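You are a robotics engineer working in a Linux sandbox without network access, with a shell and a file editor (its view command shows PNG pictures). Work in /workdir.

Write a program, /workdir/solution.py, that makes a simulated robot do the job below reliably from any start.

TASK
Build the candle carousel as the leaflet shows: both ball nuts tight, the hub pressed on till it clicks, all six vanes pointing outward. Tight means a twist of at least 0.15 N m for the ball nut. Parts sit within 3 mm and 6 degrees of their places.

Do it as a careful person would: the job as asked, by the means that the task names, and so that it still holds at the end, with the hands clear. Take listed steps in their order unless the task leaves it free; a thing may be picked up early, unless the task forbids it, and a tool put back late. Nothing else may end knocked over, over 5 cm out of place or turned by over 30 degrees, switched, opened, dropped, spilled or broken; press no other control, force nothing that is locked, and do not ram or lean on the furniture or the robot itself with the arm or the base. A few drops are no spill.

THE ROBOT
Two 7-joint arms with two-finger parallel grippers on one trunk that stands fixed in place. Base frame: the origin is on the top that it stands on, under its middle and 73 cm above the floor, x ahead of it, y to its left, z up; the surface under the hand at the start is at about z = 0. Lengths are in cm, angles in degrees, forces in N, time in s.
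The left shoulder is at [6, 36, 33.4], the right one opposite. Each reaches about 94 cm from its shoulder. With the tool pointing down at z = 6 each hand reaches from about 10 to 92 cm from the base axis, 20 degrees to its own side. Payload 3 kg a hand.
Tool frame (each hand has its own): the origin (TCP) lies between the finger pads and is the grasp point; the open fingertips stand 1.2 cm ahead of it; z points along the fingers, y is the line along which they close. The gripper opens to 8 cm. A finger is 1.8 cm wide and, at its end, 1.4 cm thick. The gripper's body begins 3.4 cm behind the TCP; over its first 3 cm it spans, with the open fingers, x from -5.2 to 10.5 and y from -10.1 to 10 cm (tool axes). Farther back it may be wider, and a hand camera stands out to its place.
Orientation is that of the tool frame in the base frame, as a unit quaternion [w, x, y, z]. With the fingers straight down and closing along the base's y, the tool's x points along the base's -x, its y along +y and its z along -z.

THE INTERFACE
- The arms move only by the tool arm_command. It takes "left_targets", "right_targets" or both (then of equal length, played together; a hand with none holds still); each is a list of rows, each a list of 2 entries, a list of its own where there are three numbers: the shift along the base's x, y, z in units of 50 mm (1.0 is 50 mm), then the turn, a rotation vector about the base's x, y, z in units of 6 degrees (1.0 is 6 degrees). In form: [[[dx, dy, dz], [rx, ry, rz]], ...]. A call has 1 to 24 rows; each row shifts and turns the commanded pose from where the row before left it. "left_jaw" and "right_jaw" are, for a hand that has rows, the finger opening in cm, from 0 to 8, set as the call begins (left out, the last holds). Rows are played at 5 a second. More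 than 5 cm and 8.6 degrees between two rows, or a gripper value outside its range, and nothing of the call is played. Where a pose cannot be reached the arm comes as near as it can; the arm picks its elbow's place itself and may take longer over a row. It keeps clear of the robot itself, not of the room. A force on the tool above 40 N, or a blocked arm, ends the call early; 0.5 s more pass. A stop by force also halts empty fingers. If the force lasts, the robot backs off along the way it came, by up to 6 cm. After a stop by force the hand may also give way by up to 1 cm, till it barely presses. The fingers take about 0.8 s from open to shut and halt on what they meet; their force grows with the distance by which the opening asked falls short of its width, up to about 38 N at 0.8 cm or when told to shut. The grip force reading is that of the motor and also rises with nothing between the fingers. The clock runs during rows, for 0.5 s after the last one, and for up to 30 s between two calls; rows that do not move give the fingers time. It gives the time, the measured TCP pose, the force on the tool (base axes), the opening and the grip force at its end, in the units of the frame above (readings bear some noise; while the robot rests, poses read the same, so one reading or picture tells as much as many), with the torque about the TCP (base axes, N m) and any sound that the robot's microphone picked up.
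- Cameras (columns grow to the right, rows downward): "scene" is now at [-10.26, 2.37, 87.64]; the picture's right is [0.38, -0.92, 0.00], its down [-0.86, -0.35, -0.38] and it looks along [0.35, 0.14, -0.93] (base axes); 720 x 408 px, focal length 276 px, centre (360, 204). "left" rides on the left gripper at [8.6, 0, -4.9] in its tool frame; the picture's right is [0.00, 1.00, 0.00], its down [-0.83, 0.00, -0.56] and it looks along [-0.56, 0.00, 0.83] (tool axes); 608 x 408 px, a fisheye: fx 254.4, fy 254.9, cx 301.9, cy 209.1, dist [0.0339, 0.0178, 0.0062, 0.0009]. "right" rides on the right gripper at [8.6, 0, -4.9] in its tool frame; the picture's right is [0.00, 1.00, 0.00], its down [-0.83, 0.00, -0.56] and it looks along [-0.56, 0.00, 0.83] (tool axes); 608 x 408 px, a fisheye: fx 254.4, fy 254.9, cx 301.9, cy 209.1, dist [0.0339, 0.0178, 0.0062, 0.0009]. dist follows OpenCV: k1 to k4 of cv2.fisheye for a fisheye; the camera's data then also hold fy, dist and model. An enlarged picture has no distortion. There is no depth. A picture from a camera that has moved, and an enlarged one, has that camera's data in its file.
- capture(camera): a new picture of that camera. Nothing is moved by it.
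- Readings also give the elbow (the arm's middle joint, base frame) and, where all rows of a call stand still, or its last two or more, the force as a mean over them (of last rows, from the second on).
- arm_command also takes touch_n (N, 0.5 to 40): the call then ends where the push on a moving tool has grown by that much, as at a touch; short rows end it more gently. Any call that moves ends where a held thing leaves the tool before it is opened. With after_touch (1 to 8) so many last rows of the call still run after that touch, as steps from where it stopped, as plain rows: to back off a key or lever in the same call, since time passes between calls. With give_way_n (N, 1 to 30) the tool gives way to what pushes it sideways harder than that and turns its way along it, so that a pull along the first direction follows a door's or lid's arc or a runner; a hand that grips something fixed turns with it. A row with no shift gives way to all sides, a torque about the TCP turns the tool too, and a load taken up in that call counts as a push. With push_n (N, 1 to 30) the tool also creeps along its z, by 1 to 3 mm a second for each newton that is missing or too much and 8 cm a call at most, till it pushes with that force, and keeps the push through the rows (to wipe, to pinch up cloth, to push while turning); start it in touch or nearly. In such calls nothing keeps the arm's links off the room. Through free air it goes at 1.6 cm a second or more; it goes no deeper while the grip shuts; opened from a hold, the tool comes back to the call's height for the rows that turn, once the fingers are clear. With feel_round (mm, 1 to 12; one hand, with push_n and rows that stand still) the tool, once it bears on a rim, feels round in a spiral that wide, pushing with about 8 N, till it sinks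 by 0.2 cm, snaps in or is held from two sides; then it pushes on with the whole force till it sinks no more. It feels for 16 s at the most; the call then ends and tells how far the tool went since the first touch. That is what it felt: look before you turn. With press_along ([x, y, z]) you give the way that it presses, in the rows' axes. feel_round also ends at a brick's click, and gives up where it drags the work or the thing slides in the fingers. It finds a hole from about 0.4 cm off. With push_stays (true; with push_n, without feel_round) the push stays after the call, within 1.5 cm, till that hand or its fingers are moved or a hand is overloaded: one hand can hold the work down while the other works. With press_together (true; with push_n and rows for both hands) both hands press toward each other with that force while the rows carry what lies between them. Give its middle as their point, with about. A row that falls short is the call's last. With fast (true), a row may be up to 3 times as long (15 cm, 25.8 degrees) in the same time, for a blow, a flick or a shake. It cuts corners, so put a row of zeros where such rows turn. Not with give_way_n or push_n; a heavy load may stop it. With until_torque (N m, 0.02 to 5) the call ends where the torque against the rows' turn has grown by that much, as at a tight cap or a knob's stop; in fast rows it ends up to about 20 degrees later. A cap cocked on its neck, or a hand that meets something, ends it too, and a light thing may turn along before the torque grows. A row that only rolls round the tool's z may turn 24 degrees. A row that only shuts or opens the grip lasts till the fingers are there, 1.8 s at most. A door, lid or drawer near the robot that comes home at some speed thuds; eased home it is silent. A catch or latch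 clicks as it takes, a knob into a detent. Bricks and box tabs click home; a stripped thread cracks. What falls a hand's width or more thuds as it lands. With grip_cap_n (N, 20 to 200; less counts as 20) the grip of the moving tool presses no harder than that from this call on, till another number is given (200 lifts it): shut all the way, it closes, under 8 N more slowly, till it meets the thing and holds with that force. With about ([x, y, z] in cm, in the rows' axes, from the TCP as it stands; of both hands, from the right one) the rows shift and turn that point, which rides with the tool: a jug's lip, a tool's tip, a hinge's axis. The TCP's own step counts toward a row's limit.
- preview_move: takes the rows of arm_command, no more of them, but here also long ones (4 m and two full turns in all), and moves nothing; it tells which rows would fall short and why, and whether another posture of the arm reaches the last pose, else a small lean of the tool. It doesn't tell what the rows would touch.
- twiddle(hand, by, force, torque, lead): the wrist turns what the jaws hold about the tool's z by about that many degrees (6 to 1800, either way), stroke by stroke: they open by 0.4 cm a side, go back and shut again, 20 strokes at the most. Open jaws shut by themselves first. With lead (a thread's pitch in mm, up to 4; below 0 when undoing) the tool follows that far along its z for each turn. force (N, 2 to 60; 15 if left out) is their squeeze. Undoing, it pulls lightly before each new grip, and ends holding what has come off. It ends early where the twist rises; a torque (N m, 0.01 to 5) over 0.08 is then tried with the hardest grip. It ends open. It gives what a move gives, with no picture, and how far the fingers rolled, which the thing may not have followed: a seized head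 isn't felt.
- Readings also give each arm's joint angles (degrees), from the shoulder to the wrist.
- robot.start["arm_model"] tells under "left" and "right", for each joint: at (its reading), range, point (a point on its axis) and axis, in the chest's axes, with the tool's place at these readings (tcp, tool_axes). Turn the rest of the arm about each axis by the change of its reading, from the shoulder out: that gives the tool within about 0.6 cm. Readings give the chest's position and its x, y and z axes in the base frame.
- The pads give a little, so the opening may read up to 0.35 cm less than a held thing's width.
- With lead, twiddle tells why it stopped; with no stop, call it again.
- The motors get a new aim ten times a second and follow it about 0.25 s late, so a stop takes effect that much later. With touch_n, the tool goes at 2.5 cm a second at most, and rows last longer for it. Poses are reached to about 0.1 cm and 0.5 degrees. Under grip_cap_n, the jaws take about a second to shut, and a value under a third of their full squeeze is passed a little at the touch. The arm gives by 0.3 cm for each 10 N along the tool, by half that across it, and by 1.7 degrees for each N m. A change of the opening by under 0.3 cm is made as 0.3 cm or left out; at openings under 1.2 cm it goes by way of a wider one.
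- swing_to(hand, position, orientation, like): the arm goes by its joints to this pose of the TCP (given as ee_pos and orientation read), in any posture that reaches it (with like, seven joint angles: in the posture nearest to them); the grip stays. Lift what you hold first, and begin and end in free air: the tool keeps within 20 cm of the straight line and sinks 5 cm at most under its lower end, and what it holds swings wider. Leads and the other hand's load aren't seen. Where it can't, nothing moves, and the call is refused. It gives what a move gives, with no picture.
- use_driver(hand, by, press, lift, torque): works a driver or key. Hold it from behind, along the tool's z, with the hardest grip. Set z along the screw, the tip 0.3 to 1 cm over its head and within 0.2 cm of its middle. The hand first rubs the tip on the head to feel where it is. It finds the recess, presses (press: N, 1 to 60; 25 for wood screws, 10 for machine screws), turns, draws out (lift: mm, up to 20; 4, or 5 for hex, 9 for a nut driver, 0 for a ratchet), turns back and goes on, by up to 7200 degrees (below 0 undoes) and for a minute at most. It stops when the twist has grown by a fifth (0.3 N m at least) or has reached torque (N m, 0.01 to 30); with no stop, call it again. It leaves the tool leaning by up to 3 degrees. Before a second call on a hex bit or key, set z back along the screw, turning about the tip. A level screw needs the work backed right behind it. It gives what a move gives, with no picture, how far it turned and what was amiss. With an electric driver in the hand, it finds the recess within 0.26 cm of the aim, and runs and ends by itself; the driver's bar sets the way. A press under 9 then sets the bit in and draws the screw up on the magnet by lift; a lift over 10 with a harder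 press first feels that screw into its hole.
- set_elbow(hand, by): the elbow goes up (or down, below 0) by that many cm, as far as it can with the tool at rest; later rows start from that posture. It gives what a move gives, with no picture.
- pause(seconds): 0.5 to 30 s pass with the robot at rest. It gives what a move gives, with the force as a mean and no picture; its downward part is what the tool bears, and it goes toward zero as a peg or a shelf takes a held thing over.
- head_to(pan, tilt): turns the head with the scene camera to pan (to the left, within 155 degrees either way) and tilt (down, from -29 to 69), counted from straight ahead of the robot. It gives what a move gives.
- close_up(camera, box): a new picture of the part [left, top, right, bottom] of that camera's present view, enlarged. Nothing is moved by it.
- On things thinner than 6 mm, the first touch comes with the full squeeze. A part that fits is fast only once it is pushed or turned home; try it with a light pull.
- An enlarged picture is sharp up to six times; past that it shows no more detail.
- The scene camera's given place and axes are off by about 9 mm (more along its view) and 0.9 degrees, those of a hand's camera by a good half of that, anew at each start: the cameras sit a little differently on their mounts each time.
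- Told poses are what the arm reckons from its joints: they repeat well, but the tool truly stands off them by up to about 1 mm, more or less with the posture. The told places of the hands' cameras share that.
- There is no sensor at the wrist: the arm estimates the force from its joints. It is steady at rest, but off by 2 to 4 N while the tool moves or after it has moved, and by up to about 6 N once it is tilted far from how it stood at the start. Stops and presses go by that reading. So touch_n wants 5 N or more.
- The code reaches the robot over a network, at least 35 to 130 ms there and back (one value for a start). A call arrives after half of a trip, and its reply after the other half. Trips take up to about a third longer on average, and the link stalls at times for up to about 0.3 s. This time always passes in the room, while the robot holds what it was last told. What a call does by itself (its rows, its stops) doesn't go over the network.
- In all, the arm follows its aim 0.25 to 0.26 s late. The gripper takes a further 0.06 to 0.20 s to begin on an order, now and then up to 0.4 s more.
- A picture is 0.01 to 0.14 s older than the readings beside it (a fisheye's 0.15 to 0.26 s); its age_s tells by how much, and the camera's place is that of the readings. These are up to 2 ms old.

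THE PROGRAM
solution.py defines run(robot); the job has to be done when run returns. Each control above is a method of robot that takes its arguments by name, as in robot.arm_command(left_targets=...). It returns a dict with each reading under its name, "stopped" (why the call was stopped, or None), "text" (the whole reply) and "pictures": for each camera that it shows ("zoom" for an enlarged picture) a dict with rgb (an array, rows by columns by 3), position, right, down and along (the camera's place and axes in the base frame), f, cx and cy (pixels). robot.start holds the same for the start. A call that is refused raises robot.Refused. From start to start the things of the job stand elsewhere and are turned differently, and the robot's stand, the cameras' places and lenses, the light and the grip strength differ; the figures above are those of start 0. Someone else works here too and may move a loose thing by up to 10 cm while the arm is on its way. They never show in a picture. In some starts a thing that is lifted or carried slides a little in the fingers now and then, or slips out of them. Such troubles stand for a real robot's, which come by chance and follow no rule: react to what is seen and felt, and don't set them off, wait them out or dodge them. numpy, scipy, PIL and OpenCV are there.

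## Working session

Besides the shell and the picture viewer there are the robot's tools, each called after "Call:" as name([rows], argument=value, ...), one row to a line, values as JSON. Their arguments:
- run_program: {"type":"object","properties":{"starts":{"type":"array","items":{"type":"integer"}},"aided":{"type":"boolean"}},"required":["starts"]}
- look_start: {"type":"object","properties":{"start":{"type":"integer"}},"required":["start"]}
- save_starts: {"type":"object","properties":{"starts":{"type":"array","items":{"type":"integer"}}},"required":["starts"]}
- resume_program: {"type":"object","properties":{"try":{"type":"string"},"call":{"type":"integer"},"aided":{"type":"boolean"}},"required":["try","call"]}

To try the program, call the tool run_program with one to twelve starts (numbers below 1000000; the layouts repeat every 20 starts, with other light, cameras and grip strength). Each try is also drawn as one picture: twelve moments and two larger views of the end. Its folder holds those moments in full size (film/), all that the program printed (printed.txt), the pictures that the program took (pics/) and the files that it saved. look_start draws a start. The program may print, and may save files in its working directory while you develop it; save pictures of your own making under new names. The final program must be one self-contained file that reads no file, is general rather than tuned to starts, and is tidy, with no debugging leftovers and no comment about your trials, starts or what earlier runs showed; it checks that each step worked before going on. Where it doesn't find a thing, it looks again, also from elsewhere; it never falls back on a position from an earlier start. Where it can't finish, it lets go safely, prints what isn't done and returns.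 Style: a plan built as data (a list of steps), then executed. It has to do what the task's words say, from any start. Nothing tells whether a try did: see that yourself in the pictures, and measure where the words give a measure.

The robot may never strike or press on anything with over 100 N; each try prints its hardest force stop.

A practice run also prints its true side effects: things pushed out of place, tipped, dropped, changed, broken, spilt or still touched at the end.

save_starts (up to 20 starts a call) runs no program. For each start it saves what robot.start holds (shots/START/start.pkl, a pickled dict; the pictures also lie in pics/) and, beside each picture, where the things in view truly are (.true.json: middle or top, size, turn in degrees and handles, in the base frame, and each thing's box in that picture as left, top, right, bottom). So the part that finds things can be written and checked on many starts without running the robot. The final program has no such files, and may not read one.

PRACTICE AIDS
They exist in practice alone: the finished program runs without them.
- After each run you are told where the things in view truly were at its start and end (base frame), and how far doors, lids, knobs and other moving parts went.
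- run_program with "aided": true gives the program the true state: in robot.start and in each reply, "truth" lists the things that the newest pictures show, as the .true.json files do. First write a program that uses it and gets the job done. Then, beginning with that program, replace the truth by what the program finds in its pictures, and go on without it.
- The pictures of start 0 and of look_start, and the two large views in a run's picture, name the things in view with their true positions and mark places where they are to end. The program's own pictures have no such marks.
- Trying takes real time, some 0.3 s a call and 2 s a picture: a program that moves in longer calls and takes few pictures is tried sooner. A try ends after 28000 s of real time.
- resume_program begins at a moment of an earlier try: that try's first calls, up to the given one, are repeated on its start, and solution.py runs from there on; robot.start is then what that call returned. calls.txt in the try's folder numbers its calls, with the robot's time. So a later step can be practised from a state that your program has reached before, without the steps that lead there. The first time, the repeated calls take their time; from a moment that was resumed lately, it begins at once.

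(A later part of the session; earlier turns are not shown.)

Call:
run_program(starts=[34,35,36,37,38,39,41,43,44,45,47,50], aided=true)

```text
start 34: the program ran to its end; ended at 1499 s after 967 calls; force stops 0; side effects: none; picture: runs/047_start34/film.png
truly, at the start (base frame, cm): carousel foot middle [34.9, 14.1, 7.4], turned -93.0 degrees; tall tealight middle [12.1, 6.0, 1.0], turned -77.0 degrees; tall tealight middle [19.9, 0.5, 1.0], turned -57.0 degrees; tall tealight middle [21.8, -10.1, 1.0], turned -94.0 degrees; tall tealight middle [18.8, -22.6, 1.0], turned -110.0 degrees; turntable with spindle middle [42.5, -3.0, 9.3], turned -90.0 degrees; turned tree middle [39.0, -12.7, 3.5], turned -90.0 degrees; turned pillar middle [29.5, -2.0, 5.3], turned -81.0 degrees; turned tree middle [39.0, -18.3, 3.5], turned -90.0 degrees; turned pillar middle [28.5, -8.1, 5.3], turned -105.0 degrees; cross beam middle [42.4, 43.7, 0.5], turned -93.0 degrees; wooden vane middle [24.5, 49.9, 1.9], turned -90.0 degrees; wooden vane middle [29.7, 49.9, 1.9], turned -90.0 degrees; wooden vane middle [34.9, 49.9, 1.9], turned -90.0 degrees; wooden vane middle [24.5, 35.9, 1.9], turned -90.0 degrees; wooden vane middle [29.7, 35.9, 1.9], turned -90.0 degrees
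truly, at the end (base frame, cm): carousel foot middle [34.9, 14.0, 7.4], turned -94.0 degrees; tall tealight middle [28.9, 18.9, 2.2], turned -156.0 degrees; tall tealight middle [41.4, 17.9, 2.2], turned -16.0 degrees; tall tealight middle [28.3, 10.0, 2.2], turned -143.0 degrees; tall tealight middle [40.8, 9.2, 2.2], turned -69.0 degrees; turntable with spindle middle [34.8, 14.0, 9.5], turned 88.0 degrees; turned tree middle [31.9, 14.2, 5.7], turned 144.0 degrees; turned pillar middle [34.3, 6.2, 7.2], turned -63.0 degrees; turned tree middle [37.7, 13.9, 5.7], turned 31.0 degrees; turned pillar middle [35.4, 21.8, 7.2], turned -34.0 degrees; cross beam middle [34.8, 14.0, 13.0], turned 86.0 degrees; wooden vane middle [37.6, 8.8, 19.0], turned -62.0 degrees; wooden vane middle [40.7, 13.8, 19.0], turned -2.0 degrees; wooden vane middle [31.7, 9.0, 19.0], turned -122.0 degrees; wooden vane middle [38.1, 18.9, 19.0], turned 56.0 degrees; wooden vane middle [28.9, 14.3, 19.0], turned 178.0 degrees
the beam does not sit in the fingers as it should; trying again
the beam sits askew in the fingers; trying again
the carousel is built

start 35: the program ran to its end; ended at 1343 s after 881 calls; force stops 0; side effects: none; picture: runs/047_start35/film.png
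truly, at the start (base frame, cm): carousel foot middle [31.1, 5.3, 7.4], turned -102.0 degrees; tall tealight middle [15.2, -9.2, 1.0], turned -82.0 degrees; tall tealight middle [25.7, -18.2, 1.0], turned -97.0 degrees; tall tealight middle [19.0, -24.8, 1.0], turned -64.0 degrees; tall tealight middle [30.9, -36.8, 1.0], turned -122.0 degrees; turntable with spindle middle [42.5, -13.0, 9.3], turned -90.0 degrees; turned tree middle [39.0, -22.7, 3.5], turned -90.0 degrees; turned pillar middle [34.3, -10.9, 5.3], turned -82.0 degrees; turned tree middle [39.0, -28.3, 3.5], turned -90.0 degrees; turned pillar middle [28.5, -11.6, 5.3], turned -85.0 degrees; cross beam middle [43.0, 33.7, 0.5], turned -92.0 degrees; wooden vane middle [24.5, 39.9, 1.9], turned -90.0 degrees; wooden vane middle [29.7, 39.9, 1.9], turned -90.0 degrees; wooden vane middle [34.9, 39.9, 1.9], turned -90.0 degrees; wooden vane middle [24.5, 25.9, 1.9], turned -90.0 degrees; wooden vane middle [29.7, 25.9, 1.9], turned -90.0 degrees
truly, at the end (base frame, cm): carousel foot middle [31.0, 5.3, 7.4], turned -104.0 degrees; tall tealight middle [38.2, 8.1, 2.2], turned -47.0 degrees; tall tealight middle [36.0, -0.4, 2.2], turned -80.0 degrees; tall tealight middle [24.0, 2.5, 2.2], turned -92.0 degrees; tall tealight middle [26.0, 11.1, 2.2], turned 120.0 degrees; turntable with spindle middle [31.0, 5.3, 9.5], turned -99.0 degrees; turned tree middle [33.9, 4.9, 5.7], turned -114.0 degrees; turned pillar middle [29.2, -2.3, 7.2], turned -88.0 degrees; turned tree middle [28.2, 5.8, 5.7], turned 66.0 degrees; turned pillar middle [32.8, 12.9, 7.2], turned -28.0 degrees; cross beam middle [31.0, 5.3, 13.0], turned 76.0 degrees; wooden vane middle [36.8, 4.4, 19.0], turned -8.0 degrees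; wooden vane middle [33.2, -0.2, 19.0], turned -68.0 degrees; wooden vane middle [34.7, 9.9, 19.0], turned 52.0 degrees; wooden vane middle [27.3, 0.7, 19.0], turned -128.0 degrees; wooden vane middle [28.8, 10.8, 19.0], turned 112.0 degrees
the carousel is built

start 36: the program ran to its end; ended at 1475 s after 946 calls; force stops 0; side effects: none; picture: runs/047_start36/film.png
truly, at the start (base frame, cm): carousel foot middle [28.7, 6.2, 7.4], turned -95.0 degrees; tall tealight middle [18.2, -11.1, 1.0], turned -114.0 degrees; tall tealight middle [25.2, -18.1, 1.0], turned -119.0 degrees; tall tealight middle [25.3, -25.8, 1.0], turned -92.0 degrees; tall tealight middle [17.0, -25.8, 1.0], turned -55.0 degrees; turntable with spindle middle [42.5, -13.0, 9.3], turned -90.0 degrees; turned tree middle [39.0, -22.7, 3.5], turned -90.0 degrees; turned pillar middle [31.0, -10.0, 5.3], turned -63.0 degrees; turned tree middle [39.0, -28.3, 3.5], turned -90.0 degrees; turned pillar middle [31.3, -17.7, 5.3], turned -112.0 degrees; cross beam middle [44.4, 25.3, 1.2], turned -102.0 degrees; wooden vane middle [24.5, 39.9, 1.9], turned -90.0 degrees; wooden vane middle [29.7, 39.9, 1.9], turned -90.0 degrees; wooden vane middle [34.9, 39.9, 1.9], turned -90.0 degrees; wooden vane middle [24.5, 25.9, 1.9], turned -90.0 degrees; wooden vane middle [29.7, 25.9, 1.9], turned -90.0 degrees
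truly, at the end (base frame, cm): carousel foot middle [28.8, 6.2, 7.4], turned -96.0 degrees; tall tealight middle [22.1, 2.4, 2.2], turned -106.0 degrees; tall tealight middle [34.5, 1.1, 2.2], turned -95.0 degrees; tall tealight middle [35.5, 9.9, 2.2], turned -99.0 degrees; tall tealight middle [23.1, 11.2, 2.2], turned 163.0 degrees; turntable with spindle middle [28.7, 6.1, 9.5], turned 89.0 degrees; turned tree middle [31.6, 6.1, 5.7], turned 13.0 degrees; turned pillar middle [27.9, -1.7, 7.2], turned -40.0 degrees; turned tree middle [25.9, 6.2, 5.7], turned 164.0 degrees; turned pillar middle [29.6, 13.9, 7.2], turned -66.0 degrees; cross beam middle [28.7, 6.1, 13.0], turned -96.0 degrees; wooden vane middle [22.8, 6.4, 19.0], turned 177.0 degrees; wooden vane middle [26.0, 11.4, 19.0], turned 117.0 degrees; wooden vane middle [34.6, 5.9, 19.0], turned -3.0 degrees; wooden vane middle [31.5, 0.9, 19.0], turned -62.0 degrees; wooden vane middle [31.9, 11.1, 19.0], turned 58.0 degrees
the beam sits askew in the fingers; trying again
the beam is not where it was; trying again
the carousel is built

start 37: the program ran to its end; ended at 1513 s after 934 calls; force stops 0; side effects: none; picture: runs/047_start37/film.png
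truly, at the start (base frame, cm): carousel foot middle [36.4, 6.5, 7.4], turned -88.0 degrees; tall tealight middle [16.5, -10.8, 1.0], turned -68.0 degrees; tall tealight middle [22.9, -10.4, 1.0], turned -105.0 degrees; tall tealight middle [16.1, -18.9, 1.0], turned -55.0 degrees; tall tealight middle [35.1, -37.0, 1.0], turned -90.0 degrees; turntable with spindle middle [42.5, -13.0, 9.3], turned -90.0 degrees; turned tree middle [39.0, -22.7, 3.5], turned -90.0 degrees; turned pillar middle [28.5, -10.4, 5.3], turned -75.0 degrees; turned tree middle [39.0, -28.3, 3.5], turned -90.0 degrees; turned pillar middle [30.1, -19.7, 5.3], turned -73.0 degrees; cross beam middle [44.7, 36.9, 1.1], turned -108.0 degrees; wooden vane middle [24.5, 39.9, 1.9], turned -90.0 degrees; wooden vane middle [29.7, 39.9, 1.9], turned -90.0 degrees; wooden vane middle [34.9, 39.9, 1.9], turned -90.0 degrees; wooden vane middle [24.5, 25.9, 1.9], turned -90.0 degrees; wooden vane middle [29.7, 25.9, 1.9], turned -90.0 degrees
truly, at the end (base frame, cm): carousel foot middle [36.6, 6.7, 7.4], turned -89.0 degrees; tall tealight middle [42.8, 11.2, 2.2], turned 53.0 degrees; tall tealight middle [30.5, 2.2, 2.2], turned -133.0 degrees; tall tealight middle [30.3, 10.9, 2.2], turned 21.0 degrees; tall tealight middle [43.0, 2.4, 2.2], turned -103.0 degrees; turntable with spindle middle [36.6, 6.8, 9.5], turned 91.0 degrees; turned tree middle [33.7, 6.7, 5.7], turned 92.0 degrees; turned pillar middle [36.7, -1.1, 7.2], turned -59.0 degrees; turned tree middle [39.5, 6.8, 5.7], turned -93.0 degrees; turned pillar middle [36.4, 14.5, 7.2], turned 4.0 degrees; cross beam middle [36.6, 6.8, 13.0], turned 91.0 degrees; wooden vane middle [39.6, 1.7, 19.0], turned -59.0 degrees; wooden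 vane middle [33.6, 11.8, 19.0], turned 121.0 degrees; wooden vane middle [42.5, 6.8, 19.0], turned 1.0 degrees; wooden vane middle [39.5, 11.9, 19.0], turned 61.0 degrees; wooden vane middle [30.7, 6.7, 19.0], turned -179.0 degrees
the beam sits askew in the fingers; trying again
the right arm can't get there; trying again
the carousel is built

start 38: the program ran to its end; ended at 1487 s after 953 calls; force stops 0; side effects: none; picture: runs/047_start38/film.png
truly, at the start (base frame, cm): carousel foot middle [33.3, 13.9, 7.4], turned -90.0 degrees; tall tealight middle [17.8, 3.2, 1.0], turned -52.0 degrees; tall tealight middle [20.9, -6.1, 1.0], turned -65.0 degrees; tall tealight middle [24.5, -13.8, 1.0], turned -113.0 degrees; tall tealight middle [16.3, -20.8, 1.0], turned -118.0 degrees; turntable with spindle middle [42.5, -3.0, 9.3], turned -90.0 degrees; turned tree middle [39.0, -12.7, 3.5], turned -90.0 degrees; turned pillar middle [30.2, -1.7, 5.3], turned -80.0 degrees; turned tree middle [39.0, -18.3, 3.5], turned -90.0 degrees; turned pillar middle [29.4, -6.2, 5.3], turned -92.0 degrees; cross beam middle [42.5, 44.8, 0.5], turned -75.0 degrees; wooden vane middle [24.5, 49.9, 1.9], turned -90.0 degrees; wooden vane middle [29.7, 49.9, 1.9], turned -90.0 degrees; wooden vane middle [34.9, 49.9, 1.9], turned -90.0 degrees; wooden vane middle [24.5, 35.9, 1.9], turned -90.0 degrees; wooden vane middle [29.7, 35.9, 1.9], turned -90.0 degrees
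truly, at the end (base frame, cm): carousel foot middle [33.2, 13.7, 7.4], turned -94.0 degrees; tall tealight middle [39.8, 17.7, 2.2], turned -11.0 degrees; tall tealight middle [39.2, 8.9, 2.2], turned -69.0 degrees; tall tealight middle [27.3, 18.5, 2.2], turned 49.0 degrees; tall tealight middle [26.7, 9.7, 2.2], turned -61.0 degrees; turntable with spindle middle [33.2, 13.8, 9.5], turned -93.0 degrees; turned tree middle [30.3, 13.9, 5.7], turned 162.0 degrees; turned pillar middle [32.8, 5.9, 7.2], turned -93.0 degrees; turned tree middle [36.1, 13.6, 5.7], turned -94.0 degrees; turned pillar middle [33.8, 21.5, 7.2], turned -36.0 degrees; cross beam middle [33.2, 13.8, 13.0], turned 87.0 degrees; wooden vane middle [36.0, 8.5, 19.0], turned -62.0 degrees; wooden vane middle [39.1, 13.5, 19.0], turned -2.0 degrees; wooden vane middle [30.1, 8.8, 19.0], turned -122.0 degrees; wooden vane middle [36.4, 18.7, 19.0], turned 58.0 degrees; wooden vane middle [27.3, 14.0, 19.0], turned 178.0 degrees
the foot is not where it was; trying again
the carousel is built

start 39: the program ran to its end; ended at 1408 s after 902 calls; force stops 0; side effects: none; picture: runs/047_start39/film.png
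truly, at the start (base frame, cm): carousel foot middle [36.8, 5.1, 7.4], turned -99.0 degrees; tall tealight middle [19.6, -8.5, 1.0], turned -94.0 degrees; tall tealight middle [25.3, -16.5, 1.0], turned -79.0 degrees; tall tealight middle [25.5, -23.7, 1.0], turned -117.0 degrees; tall tealight middle [16.4, -21.9, 1.0], turned -52.0 degrees; turntable with spindle middle [42.5, -13.0, 9.3], turned -90.0 degrees; turned tree middle [39.0, -22.7, 3.5], turned -90.0 degrees; turned pillar middle [20.2, -2.6, 5.3], turned -99.0 degrees; turned tree middle [39.0, -28.3, 3.5], turned -90.0 degrees; turned pillar middle [32.1, -13.3, 5.3], turned -122.0 degrees; cross beam middle [48.9, 35.9, 1.7], turned -101.0 degrees; wooden vane middle [24.5, 39.9, 1.9], turned -90.0 degrees; wooden vane middle [29.7, 39.9, 1.9], turned -90.0 degrees; wooden vane middle [34.9, 39.9, 1.9], turned -90.0 degrees; wooden vane middle [24.5, 25.9, 1.9], turned -90.0 degrees; wooden vane middle [29.7, 25.9, 1.9], turned -90.0 degrees
truly, at the end (base frame, cm): carousel foot middle [36.8, 5.3, 7.4], turned -99.0 degrees; tall tealight middle [31.4, 10.6, 2.2], turned -148.0 degrees; tall tealight middle [29.9, 1.9, 2.2], turned -73.0 degrees; tall tealight middle [43.6, 8.7, 2.2], turned -51.0 degrees; tall tealight middle [42.3, 0.0, 2.2], turned -31.0 degrees; turntable with spindle middle [36.8, 5.3, 9.5], turned 76.0 degrees; turned tree middle [34.0, 6.1, 5.7], turned 152.0 degrees; turned pillar middle [35.6, -2.3, 7.2], turned -133.0 degrees; turned tree middle [39.6, 4.6, 5.7], turned -59.0 degrees; turned pillar middle [38.0, 13.1, 7.2], turned -70.0 degrees; cross beam middle [36.8, 5.4, 13.0], turned 82.0 degrees; wooden vane middle [31.1, 6.7, 19.0], turned 167.0 degrees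; wooden vane middle [35.1, 11.0, 19.0], turned 107.0 degrees; wooden vane middle [42.6, 4.0, 19.0], turned -13.0 degrees; wooden vane middle [40.8, 9.6, 19.0], turned 47.0 degrees; wooden vane middle [32.8, 1.0, 19.0], turned -133.0 degrees
the carousel is built

start 41: the program ran to its end; ended at 1428 s after 901 calls; force stops 0; side effects: none; picture: runs/047_start41/film.png
truly, at the start (base frame, cm): carousel foot middle [33.8, 7.9, 7.4], turned -90.0 degrees; tall tealight middle [23.4, -10.8, 1.0], turned -93.0 degrees; tall tealight middle [32.9, -6.7, 1.0], turned -74.0 degrees; tall tealight middle [12.3, -15.3, 1.0], turned -89.0 degrees; tall tealight middle [22.5, -18.0, 1.0], turned -129.0 degrees; turntable with spindle middle [42.5, -13.0, 9.3], turned -90.0 degrees; turned tree middle [39.0, -22.7, 3.5], turned -90.0 degrees; turned pillar middle [20.3, -4.5, 5.3], turned -81.0 degrees; turned tree middle [39.0, -28.3, 3.5], turned -90.0 degrees; turned pillar middle [32.5, -14.0, 5.3], turned -58.0 degrees; cross beam middle [43.4, 36.3, 1.1], turned -70.0 degrees; wooden vane middle [24.5, 39.9, 1.9], turned -90.0 degrees; wooden vane middle [29.7, 39.9, 1.9], turned -90.0 degrees; wooden vane middle [34.9, 39.9, 1.9], turned -90.0 degrees; wooden vane middle [24.5, 25.9, 1.9], turned -90.0 degrees; wooden vane middle [29.7, 25.9, 1.9], turned -90.0 degrees
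truly, at the end (base frame, cm): carousel foot middle [33.9, 7.7, 7.4], turned -92.0 degrees; tall tealight middle [40.2, 11.9, 2.2], turned -65.0 degrees; tall tealight middle [27.5, 3.6, 2.2], turned -16.0 degrees; tall tealight middle [27.9, 12.3, 2.2], turned 178.0 degrees; tall tealight middle [40.0, 3.1, 2.2], turned -102.0 degrees; turntable with spindle middle [33.9, 7.7, 9.5], turned 88.0 degrees; turned tree middle [31.0, 7.8, 5.7], turned 119.0 degrees; turned pillar middle [33.5, 0.0, 7.2], turned -120.0 degrees; turned tree middle [36.8, 7.7, 5.7], turned -92.0 degrees; turned pillar middle [34.1, 15.6, 7.2], turned -1.0 degrees; cross beam middle [33.8, 7.8, 13.0], turned 87.0 degrees; wooden vane middle [39.8, 7.5, 19.0], turned -2.0 degrees; wooden vane middle [37.0, 12.7, 19.0], turned 58.0 degrees; wooden vane middle [36.7, 2.5, 19.0], turned -62.0 degrees; wooden vane middle [30.8, 2.7, 19.0], turned -122.0 degrees; wooden vane middle [31.1, 12.9, 19.0], turned 118.0 degrees
the carousel is built

start 43: the program ran to its end; ended at 1373 s after 915 calls; force stops 0; side effects: none; picture: runs/047_start43/film.png
truly, at the start (base frame, cm): carousel foot middle [31.6, 5.5, 7.4], turned -97.0 degrees; tall tealight middle [21.9, -10.1, 1.0], turned -84.0 degrees; tall tealight middle [15.1, -13.7, 1.0], turned -111.0 degrees; tall tealight middle [17.4, -22.4, 1.0], turned -119.0 degrees; tall tealight middle [22.1, -30.4, 1.0], turned -79.0 degrees; turntable with spindle middle [42.5, -13.0, 9.3], turned -90.0 degrees; turned tree middle [39.0, -22.7, 3.5], turned -90.0 degrees; turned pillar middle [33.6, -10.8, 5.3], turned -100.0 degrees; turned tree middle [39.0, -28.3, 3.5], turned -90.0 degrees; turned pillar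 middle [28.9, -15.9, 5.3], turned -77.0 degrees; cross beam middle [42.0, 30.3, 0.5], turned -82.0 degrees; wooden vane middle [24.5, 39.9, 1.9], turned -90.0 degrees; wooden vane middle [29.7, 39.9, 1.9], turned -90.0 degrees; wooden vane middle [34.9, 39.9, 1.9], turned -90.0 degrees; wooden vane middle [24.5, 25.9, 1.9], turned -90.0 degrees; wooden vane middle [29.7, 25.9, 1.9], turned -90.0 degrees
truly, at the end (base frame, cm): carousel foot middle [31.6, 5.6, 7.4], turned -98.0 degrees; tall tealight middle [38.5, 9.0, 2.2], turned -108.0 degrees; tall tealight middle [24.8, 2.1, 2.2], turned -59.0 degrees; tall tealight middle [37.2, 0.3, 2.2], turned -127.0 degrees; tall tealight middle [26.1, 10.8, 2.2], turned -131.0 degrees; turntable with spindle middle [31.6, 5.6, 9.5], turned -98.0 degrees; turned tree middle [28.8, 6.0, 5.7], turned 126.0 degrees; turned pillar middle [30.4, -2.1, 7.2], turned -108.0 degrees; turned tree middle [34.4, 5.2, 5.7], turned -83.0 degrees; turned pillar middle [32.6, 13.3, 7.2], turned -85.0 degrees; cross beam middle [31.6, 5.6, 13.0], turned 82.0 degrees; wooden vane middle [37.4, 4.6, 19.0], turned -10.0 degrees; wooden vane middle [33.6, 0.1, 19.0], turned -70.0 degrees; wooden vane middle [35.4, 10.1, 19.0], turned 50.0 degrees; wooden vane middle [27.8, 1.1, 19.0], turned -130.0 degrees; wooden vane middle [29.6, 11.1, 19.0], turned 110.0 degrees
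the right arm can't get there; trying again
the right arm can't get there; trying again
the carousel is built

start 44: the program ran to its end; ended at 1476 s after 965 calls; force stops 0; side effects: none; picture: runs/047_start44/film.png
truly, at the start (base frame, cm): carousel foot middle [29.2, 5.4, 7.4], turned -104.0 degrees; tall tealight middle [22.5, -11.4, 1.0], turned -55.0 degrees; tall tealight middle [10.1, -8.3, 1.0], turned -94.0 degrees; tall tealight middle [12.0, -18.5, 1.0], turned -65.0 degrees; tall tealight middle [24.1, -33.6, 1.0], turned -84.0 degrees; turntable with spindle middle [42.5, -13.0, 9.3], turned -90.0 degrees; turned tree middle [39.0, -22.7, 3.5], turned -90.0 degrees; turned pillar middle [31.8, -11.3, 5.3], turned -81.0 degrees; turned tree middle [39.0, -28.3, 3.5], turned -90.0 degrees; turned pillar middle [29.5, -19.1, 5.3], turned -79.0 degrees; cross beam middle [43.2, 31.5, 1.1], turned -106.0 degrees; wooden vane middle [24.5, 39.9, 1.9], turned -90.0 degrees; wooden vane middle [29.7, 39.9, 1.9], turned -90.0 degrees; wooden vane middle [34.9, 39.9, 1.9], turned -90.0 degrees; wooden vane middle [24.5, 25.9, 1.9], turned -90.0 degrees; wooden vane middle [29.7, 25.9, 1.9], turned -90.0 degrees
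truly, at the end (base frame, cm): carousel foot middle [29.2, 5.3, 7.4], turned -105.0 degrees; tall tealight middle [22.0, 2.6, 2.2], turned -21.0 degrees; tall tealight middle [34.1, -0.5, 2.2], turned -19.0 degrees; tall tealight middle [36.3, 8.0, 2.2], turned -125.0 degrees; tall tealight middle [24.2, 11.2, 2.2], turned 111.0 degrees; turntable with spindle middle [29.1, 5.3, 9.5], turned -102.0 degrees; turned tree middle [32.0, 4.7, 5.7], turned -116.0 degrees; turned pillar middle [27.2, -2.3, 7.2], turned -65.0 degrees; turned tree middle [26.3, 6.0, 5.7], turned 63.0 degrees; turned pillar middle [31.1, 12.9, 7.2], turned -103.0 degrees; cross beam middle [29.1, 5.4, 13.0], turned -105.0 degrees; wooden vane middle [31.0, -0.3, 19.0], turned -72.0 degrees; wooden vane middle [27.3, 11.0, 19.0], turned 108.0 degrees; wooden vane middle [34.9, 4.1, 19.0], turned -12.0 degrees; wooden vane middle [33.1, 9.7, 19.0], turned 48.0 degrees; wooden vane middle [23.4, 6.6, 19.0], turned 168.0 degrees
the tealight is not where it was; trying again
the right arm can't get there; trying again
the beam sits askew in the fingers; trying again
the carousel is built

start 45: the program ran to its end; ended at 1520 s after 938 calls; force stops 0; side effects: none; picture: runs/047_start45/film.png
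truly, at the start (base frame, cm): carousel foot middle [29.8, 5.8, 7.4], turned -83.0 degrees; tall tealight middle [12.9, -7.3, 1.0], turned -109.0 degrees; tall tealight middle [25.6, -10.2, 1.0], turned -68.0 degrees; tall tealight middle [16.5, -20.8, 1.0], turned -99.0 degrees; tall tealight middle [23.0, -19.8, 1.0], turned -69.0 degrees; turntable with spindle middle [42.5, -13.0, 9.3], turned -90.0 degrees; turned tree middle [39.0, -22.7, 3.5], turned -90.0 degrees; turned pillar middle [30.9, -12.6, 5.3], turned -90.0 degrees; turned tree middle [39.0, -28.3, 3.5], turned -90.0 degrees; turned pillar middle [29.9, -19.3, 5.3], turned -114.0 degrees; cross beam middle [45.8, 24.6, 1.5], turned -91.0 degrees; wooden vane middle [24.5, 39.9, 1.9], turned -90.0 degrees; wooden vane middle [29.7, 39.9, 1.9], turned -90.0 degrees; wooden vane middle [34.9, 39.9, 1.9], turned -90.0 degrees; wooden vane middle [24.5, 25.9, 1.9], turned -90.0 degrees; wooden vane middle [29.7, 25.9, 1.9], turned -90.0 degrees
truly, at the end (base frame, cm): carousel foot middle [30.1, 5.7, 7.4], turned -81.0 degrees; tall tealight middle [35.6, 11.0, 2.2], turned -114.0 degrees; tall tealight middle [23.3, 9.1, 2.2], turned -15.0 degrees; tall tealight middle [37.0, 2.2, 2.2], turned -54.0 degrees; tall tealight middle [24.6, 0.3, 2.2], turned -105.0 degrees; turntable with spindle middle [30.1, 5.7, 9.5], turned 102.0 degrees; turned tree middle [32.9, 6.3, 5.7], turned -33.0 degrees; turned pillar middle [31.3, -2.1, 7.2], turned -96.0 degrees; turned tree middle [27.3, 5.1, 5.7], turned 133.0 degrees; turned pillar middle [28.9, 13.4, 7.2], turned -63.0 degrees; cross beam middle [30.1, 5.7, 13.0], turned -81.0 degrees; wooden vane middle [24.4, 4.3, 19.0], turned -166.0 degrees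; wooden vane middle [26.1, 10.0, 19.0], turned 134.0 degrees; wooden vane middle [35.9, 7.1, 19.0], turned 14.0 degrees; wooden vane middle [34.2, 1.4, 19.0], turned -46.0 degrees; wooden vane middle [31.8, 11.3, 19.0], turned 74.0 degrees
the tealight is not where it was; trying again
the right arm can't get there; trying again
the carousel is built

start 47: the program ran to its end; ended at 1423 s after 950 calls; force stops 1, the hardest at 40 N; side effects: none; picture: runs/047_start47/film.png
truly, at the start (base frame, cm): carousel foot middle [29.6, 14.1, 7.4], turned -93.0 degrees; tall tealight middle [10.8, 7.9, 1.0], turned -58.0 degrees; tall tealight middle [20.2, -5.3, 1.0], turned -83.0 degrees; tall tealight middle [13.1, -6.0, 1.0], turned -89.0 degrees; tall tealight middle [15.7, -23.8, 1.0], turned -75.0 degrees; turntable with spindle middle [42.5, -3.0, 9.3], turned -90.0 degrees; turned tree middle [39.0, -12.7, 3.5], turned -90.0 degrees; turned pillar middle [31.5, -0.3, 5.3], turned -80.0 degrees; turned tree middle [39.0, -18.3, 3.5], turned -90.0 degrees; turned pillar middle [28.5, -6.9, 5.3], turned -80.0 degrees; cross beam middle [43.6, 43.9, 0.5], turned -93.0 degrees; wooden vane middle [24.5, 49.9, 1.9], turned -90.0 degrees; wooden vane middle [29.7, 49.9, 1.9], turned -90.0 degrees; wooden vane middle [34.9, 49.9, 1.9], turned -90.0 degrees; wooden vane middle [24.5, 35.9, 1.9], turned -90.0 degrees; wooden vane middle [29.7, 35.9, 1.9], turned -90.0 degrees
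truly, at the end (base frame, cm): carousel foot middle [33.0, 12.7, 7.4], turned -118.0 degrees; tall tealight middle [29.6, 19.5, 2.2], turned -162.0 degrees; tall tealight middle [40.6, 13.6, 2.2], turned -96.0 degrees; tall tealight middle [25.4, 11.8, 2.2], turned -103.0 degrees; tall tealight middle [36.4, 5.8, 2.2], turned -134.0 degrees; turntable with spindle middle [33.0, 12.7, 9.5], turned -115.0 degrees; turned tree middle [30.4, 13.9, 5.7], turned -174.0 degrees; turned pillar middle [29.2, 5.8, 7.2], turned -94.0 degrees; turned tree middle [35.6, 11.4, 5.7], turned 20.0 degrees; turned pillar middle [36.6, 19.5, 7.2], turned -43.0 degrees; cross beam middle [32.9, 12.7, 13.0], turned 62.0 degrees; wooden vane middle [38.3, 10.2, 19.0], turned -25.0 degrees; wooden vane middle [37.8, 16.1, 19.0], turned 35.0 degrees; wooden vane middle [33.5, 6.8, 19.0], turned -85.0 degrees; wooden vane middle [32.4, 18.5, 18.9], turned 95.0 degrees; wooden vane middle [28.1, 9.3, 19.0], turned -145.0 degrees
the carousel is built

start 50: the program ran to its end; ended at 1363 s after 899 calls; force stops 0; side effects: none; picture: runs/047_start50/film.png
truly, at the start (base frame, cm): carousel foot middle [30.9, 6.0, 7.4], turned -78.0 degrees; tall tealight middle [19.4, -11.9, 1.0], turned -81.0 degrees; tall tealight middle [19.1, -18.5, 1.0], turned -74.0 degrees; tall tealight middle [26.4, -18.1, 1.0], turned -87.0 degrees; tall tealight middle [32.6, -35.8, 1.0], turned -84.0 degrees; turntable with spindle middle [42.5, -13.0, 9.3], turned -90.0 degrees; turned tree middle [39.0, -22.7, 3.5], turned -90.0 degrees; turned pillar middle [31.2, -9.7, 5.3], turned -76.0 degrees; turned tree middle [39.0, -28.3, 3.5], turned -90.0 degrees; turned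 pillar middle [31.6, -18.8, 5.3], turned -101.0 degrees; cross beam middle [43.6, 30.2, 1.1], turned -71.0 degrees; wooden vane middle [24.5, 39.9, 1.9], turned -90.0 degrees; wooden vane middle [29.7, 39.9, 1.9], turned -90.0 degrees; wooden vane middle [34.9, 39.9, 1.9], turned -90.0 degrees; wooden vane middle [24.5, 25.9, 1.9], turned -90.0 degrees; wooden vane middle [29.7, 25.9, 1.9], turned -90.0 degrees
truly, at the end (base frame, cm): carousel foot middle [30.7, 6.1, 7.4], turned -79.0 degrees; tall tealight middle [37.7, 3.1, 2.2], turned -24.0 degrees; tall tealight middle [35.9, 11.6, 2.2], turned -62.0 degrees; tall tealight middle [23.8, 9.2, 2.2], turned -30.0 degrees; tall tealight middle [25.4, 0.6, 2.2], turned -57.0 degrees; turntable with spindle middle [30.7, 6.1, 9.5], turned -78.0 degrees; turned tree middle [27.9, 5.6, 5.7], turned 87.0 degrees; turned pillar middle [32.2, -1.6, 7.2], turned -65.0 degrees; turned tree middle [33.5, 6.7, 5.7], turned -64.0 degrees; turned pillar middle [29.1, 13.7, 7.2], turned -78.0 degrees; cross beam middle [30.7, 6.1, 13.0], turned -78.0 degrees; wooden vane middle [26.8, 10.6, 19.0], turned 131.0 degrees; wooden vane middle [32.6, 11.7, 19.0], turned 71.0 degrees; wooden vane middle [36.5, 7.3, 19.0], turned 11.0 degrees; wooden vane middle [34.6, 1.7, 19.0], turned -49.0 degrees; wooden vane middle [24.9, 5.0, 19.0], turned -169.0 degrees
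the beam sits askew in the fingers; trying again
the carousel is built
```

```bash
cd /workdir && cp -r src /tmp/src_047 && mkdir -p backup && cp -r src backup/src_047 && ls runs/047_start47 runs/047_start47/film | head -40; for s in 34 35 36 37 38 39 41 43 44 45 47 50; do echo "== $s $(grep -c . runs/047_start$s/log.txt) $(tail -1 runs/047_start$s/log.txt)"; grep -h "thud\|REFUSED" runs/047_start$s/log.txt | cut -c1-130 | sed 's/  */ /g' | head -4; done
```

```text
runs/047_start47:
calls.txt
film
film.png
fits.pkl
log.txt
pics
printed.txt
shots.pkl
solution.py
state_0.pkl
state_1.pkl
state_10.pkl
state_11.pkl
state_12.pkl
state_13.pkl
state_14.pkl
state_15.pkl
state_16.pkl
state_17.pkl
state_18.pkl
state_19.pkl
state_2.pkl
state_3.pkl
state_4.pkl
state_5.pkl
state_6.pkl
state_7.pkl
state_8.pkl
state_9.pkl
truth.pkl

runs/047_start47/film:
00_0s.png
01_65s.png
02_98s.png
03_165s.png
04_230s.png
05_362s.png
06_495s.png
== 34 1062 END cpu 402.67
 REFUSED swing_to it found no way there; nothing moved [ -9. 2. 1. 152. -95. 9. -33.] [-32.8, 16.5, 2.8, 153.1, -145.8, -21
 REFUSED swing_to it found no way there; nothing moved [ 19. -20. -35. 160. 137. -27. 109.] [31.1, 15.6, -48.5, 159.4, 150.7, -6.
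 REFUSED swing_to it found no way there; nothing moved [ 26. -17. -23. 155. 89. 3. 67.] [15.4, -19.1, -32.9, 159.8, 139.9, -2
 REFUSED swing_to it found no way there; nothing moved [ 26. -17. -23. 155. 89. 3. 67.] [18.2, -17.7, -25.6, 157.4, 115.3, -1
== 35 945 END cpu 131.61
 REFUSED swing_to it found no way there; nothing moved [ 20. -12. -0. 157. -64. 11. 45.] [-7.8, -5.2, -3.0, 158.4, -108.2, -7.
 REFUSED swing_to it found no way there; nothing moved [ 28. 4. -28. 151. -96. 7. 15.] [15.7, 15.0, -42.0, 154.7, -144.5, -1
== 36 1043 END cpu 220.95
 REFUSED swing_to it found no way there; nothing moved [-49. -11. 50. 149. 90. 31. -20.] [-108.4, 28.0, 86.8, 147.2, 157.9, -2
 REFUSED swing_to it found no way there; nothing moved [ 25. 8. -22. 147. -100. 0. 43.] [13.1, 20.4, -34.1, 144.1, -14
 REFUSED swing_to it found no way there; nothing moved [ 26. -2. -26. 155. -98. 8. -43.] [13.2, 14.6, -39.2, 154.4, -146.3, -1
== 37 1021 END cpu 307.95
 REFUSED swing_to it found no way there; nothing moved [ 23. 9. -19. 166. -147. -6. -193.] [11.2, -6.7, -10.4, 152.3, -98
 REFUSED swing_to it found no way there; nothing moved [ 23. 9. -19. 166. -147. -6. -193.] [11.6, 1.1, -9.0, 159.6, -123.
 REFUSED swing_to it found no way there; nothing moved [ 23. 9. -19. 166. -147. -6. -193.] [12.3, 4.8, -9.6, 163.6, -133.
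 REFUSED swing_to it found no way there; nothing moved [ -9. -6. -3. 155. -103. -6. 13.] [-39.1, 1.5, -1.6, 158.2, -157
== 38 1030 END cpu 216.16
 REFUSED swing_to it found no way there; nothing moved [ 75. 3. -25. 139. -106. -7. -121.] [65.6, 10.1, -5.6, 135.0, -55.
 REFUSED swing_to it found no way there; nothing moved [ 81. -3. -40. 143. -158. -27. -135.] [71.6, 3.2, -21.3, 139.5, -104
 REFUSED swing_to it found no way there; nothing moved [-10. 1. 3. 152. -95. 9. -31.] [-34.2, 17.0, 4.4, 152.6, -146.4, -21
 REFUSED swing_to it found no way there; nothing moved [ 19. -20. -35. 161. 136. -27. 110.] [31.4, 16.1, -48.6, 159.7, 150.1, -5.
== 39 982 END cpu 169.02
 REFUSED swing_to it found no way there; nothing moved [ -4. -4. -8. 151. -103. 6. -31.] [-32.2, 1.6, -8.4, 158.2, -158
 REFUSED swing_to it found no way there; nothing moved [ 47. -3. -41. 140. -105. -3. 64.] [33.9, -0.7, -47.4, 139.5, -15
 REFUSED swing_to it found no way there; nothing moved [ 68. 38. -85. 165. -107. -24. 5.] [53.7, 9.7, -40.3, 138.8, -54.
 REFUSED swing_to it found no way there; nothing moved [ 68. 38. -85. 165. -107. -24. 5.] [59.4, 22.7, -61.0, 151.3, -82
== 41 979 END cpu 286.92
 REFUSED swing_to it found no way there; nothing moved [ 12. -7. 20. 150. 105. -6. -124.] [-3.4, -9.4, 25.6, 152.0, 156.
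 REFUSED swing_to it found no way there; nothing moved [ 24. 7. -23. 144. -98. 4. 21.] [13.3, 20.4, -35.0, 144.5, -147.1, -2
== 43 994 END cpu 192.91
 REFUSED swing_to it found no way there; nothing moved [ 7. 8. 26. 167. 149. -7. -102.] [-6.0, -6.8, 22.7, 163.5, 156.
 REFUSED swing_to it found no way there; nothing moved [ 0. 1. 24. 165. 153. -15. -128.] [-6.0, -6.8, 22.7, 163.5, 156.
 REFUSED swing_to it found no way there; nothing moved [ 0. 1. 24. 165. 153. -15. -128.] [-5.8, -3.0, 26.8, 164.2, 155.
 REFUSED swing_to it found no way there; nothing moved [ 33. 8. -27. 167. -150. -7. -190.] [32.1, -29.5, -11.5, 155.7, -1
== 44 1050 END cpu 183.03
 REFUSED swing_to it found no way there; nothing moved [ -8. 9. 28. 165. 150. -8. -115.] [-2.9, -6.8, 15.2, 151.2, 99.5
 REFUSED swing_to it found no way there; nothing moved [ -8. 9. 28. 165. 150. -8. -115.] [-1.5, 1.2, 17.5, 158.0, 125.3
 REFUSED swing_to it found no way there; nothing moved [ -8. 9. 28. 165. 150. -8. -115.] [-5.8, 5.1, 23.3, 161.4, 138.6
 REFUSED swing_to it found no way there; nothing moved [ -12. -22. 16. 129. -158. -27. 35.] [27.6, 8.5, -35.6, 167.0, -140
== 45 1030 END cpu 290.95
 REFUSED swing_to it found no way there; nothing moved [139. 16. -69. 168. 2. 10. 105.] [104.2, -17.0, -32.5, 136.9, -28.8, 5
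 REFUSED swing_to it found no way there; nothing moved [ 18. 12. 22. 162. 149. -8. -125.] [26.6, -22.9, 3.5, 153.3, 153.
 REFUSED swing_to it found no way there; nothing moved [ 18. 12. 22. 162. 149. -8. -125.] [22.5, -5.6, 12.5, 157.6, 151.
 REFUSED swing_to it found no way there; nothing moved [ 18. 12. 22. 162. 149. -8. -125.] [22.6, 3.2, 15.0, 159.6, 150.0
== 47 1028 END cpu 146.6
 REFUSED swing_to it found no way there; nothing moved [ 11. 10. 48. 146. 95. -2. 71.] [-14.5, 18.4, 73.0, 150.8, 142.0, -27
 REFUSED swing_to it found no way there; nothing moved [-10. -1. 3. 151. -93. 10. -18.] [-34.8, 16.5, 5.2, 153.0, -146.8, -21
 REFUSED swing_to it found no way there; nothing moved [ 32. -9. -21. 155. 67. 19. 63.] [27.0, -5.1, -42.0, 163.6, 130.3, -24
 REFUSED swing_to it found no way there; nothing moved [ 30. -7. -31. 159. 98. -3. 88.] [27.0, -5.1, -42.0, 163.6, 130.3, -24
== 50 970 END cpu 200.18
 REFUSED swing_to it found no way there; nothing moved [ 51. 5. -26. 151. -59. 13. -129.] [50.7, 23.3, -52.0, 155.1, -11
 REFUSED swing_to it found no way there; nothing moved [ -6. -4. -5. 155. -105. 3. -40.] [-37.3, 1.7, -3.7, 158.1, -158
 REFUSED swing_to it found no way there; nothing moved [ -21. -1. -4. 157. -132. -12. -5.] [-37.3, 1.7, -3.7, 158.1, -158
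 REFUSED swing_to it found no way there; nothing moved [ 24. 8. -23. 147. -98. 0. 46.] [12.9, 20.4, -34.5, 144.5, -147.8, -2
```

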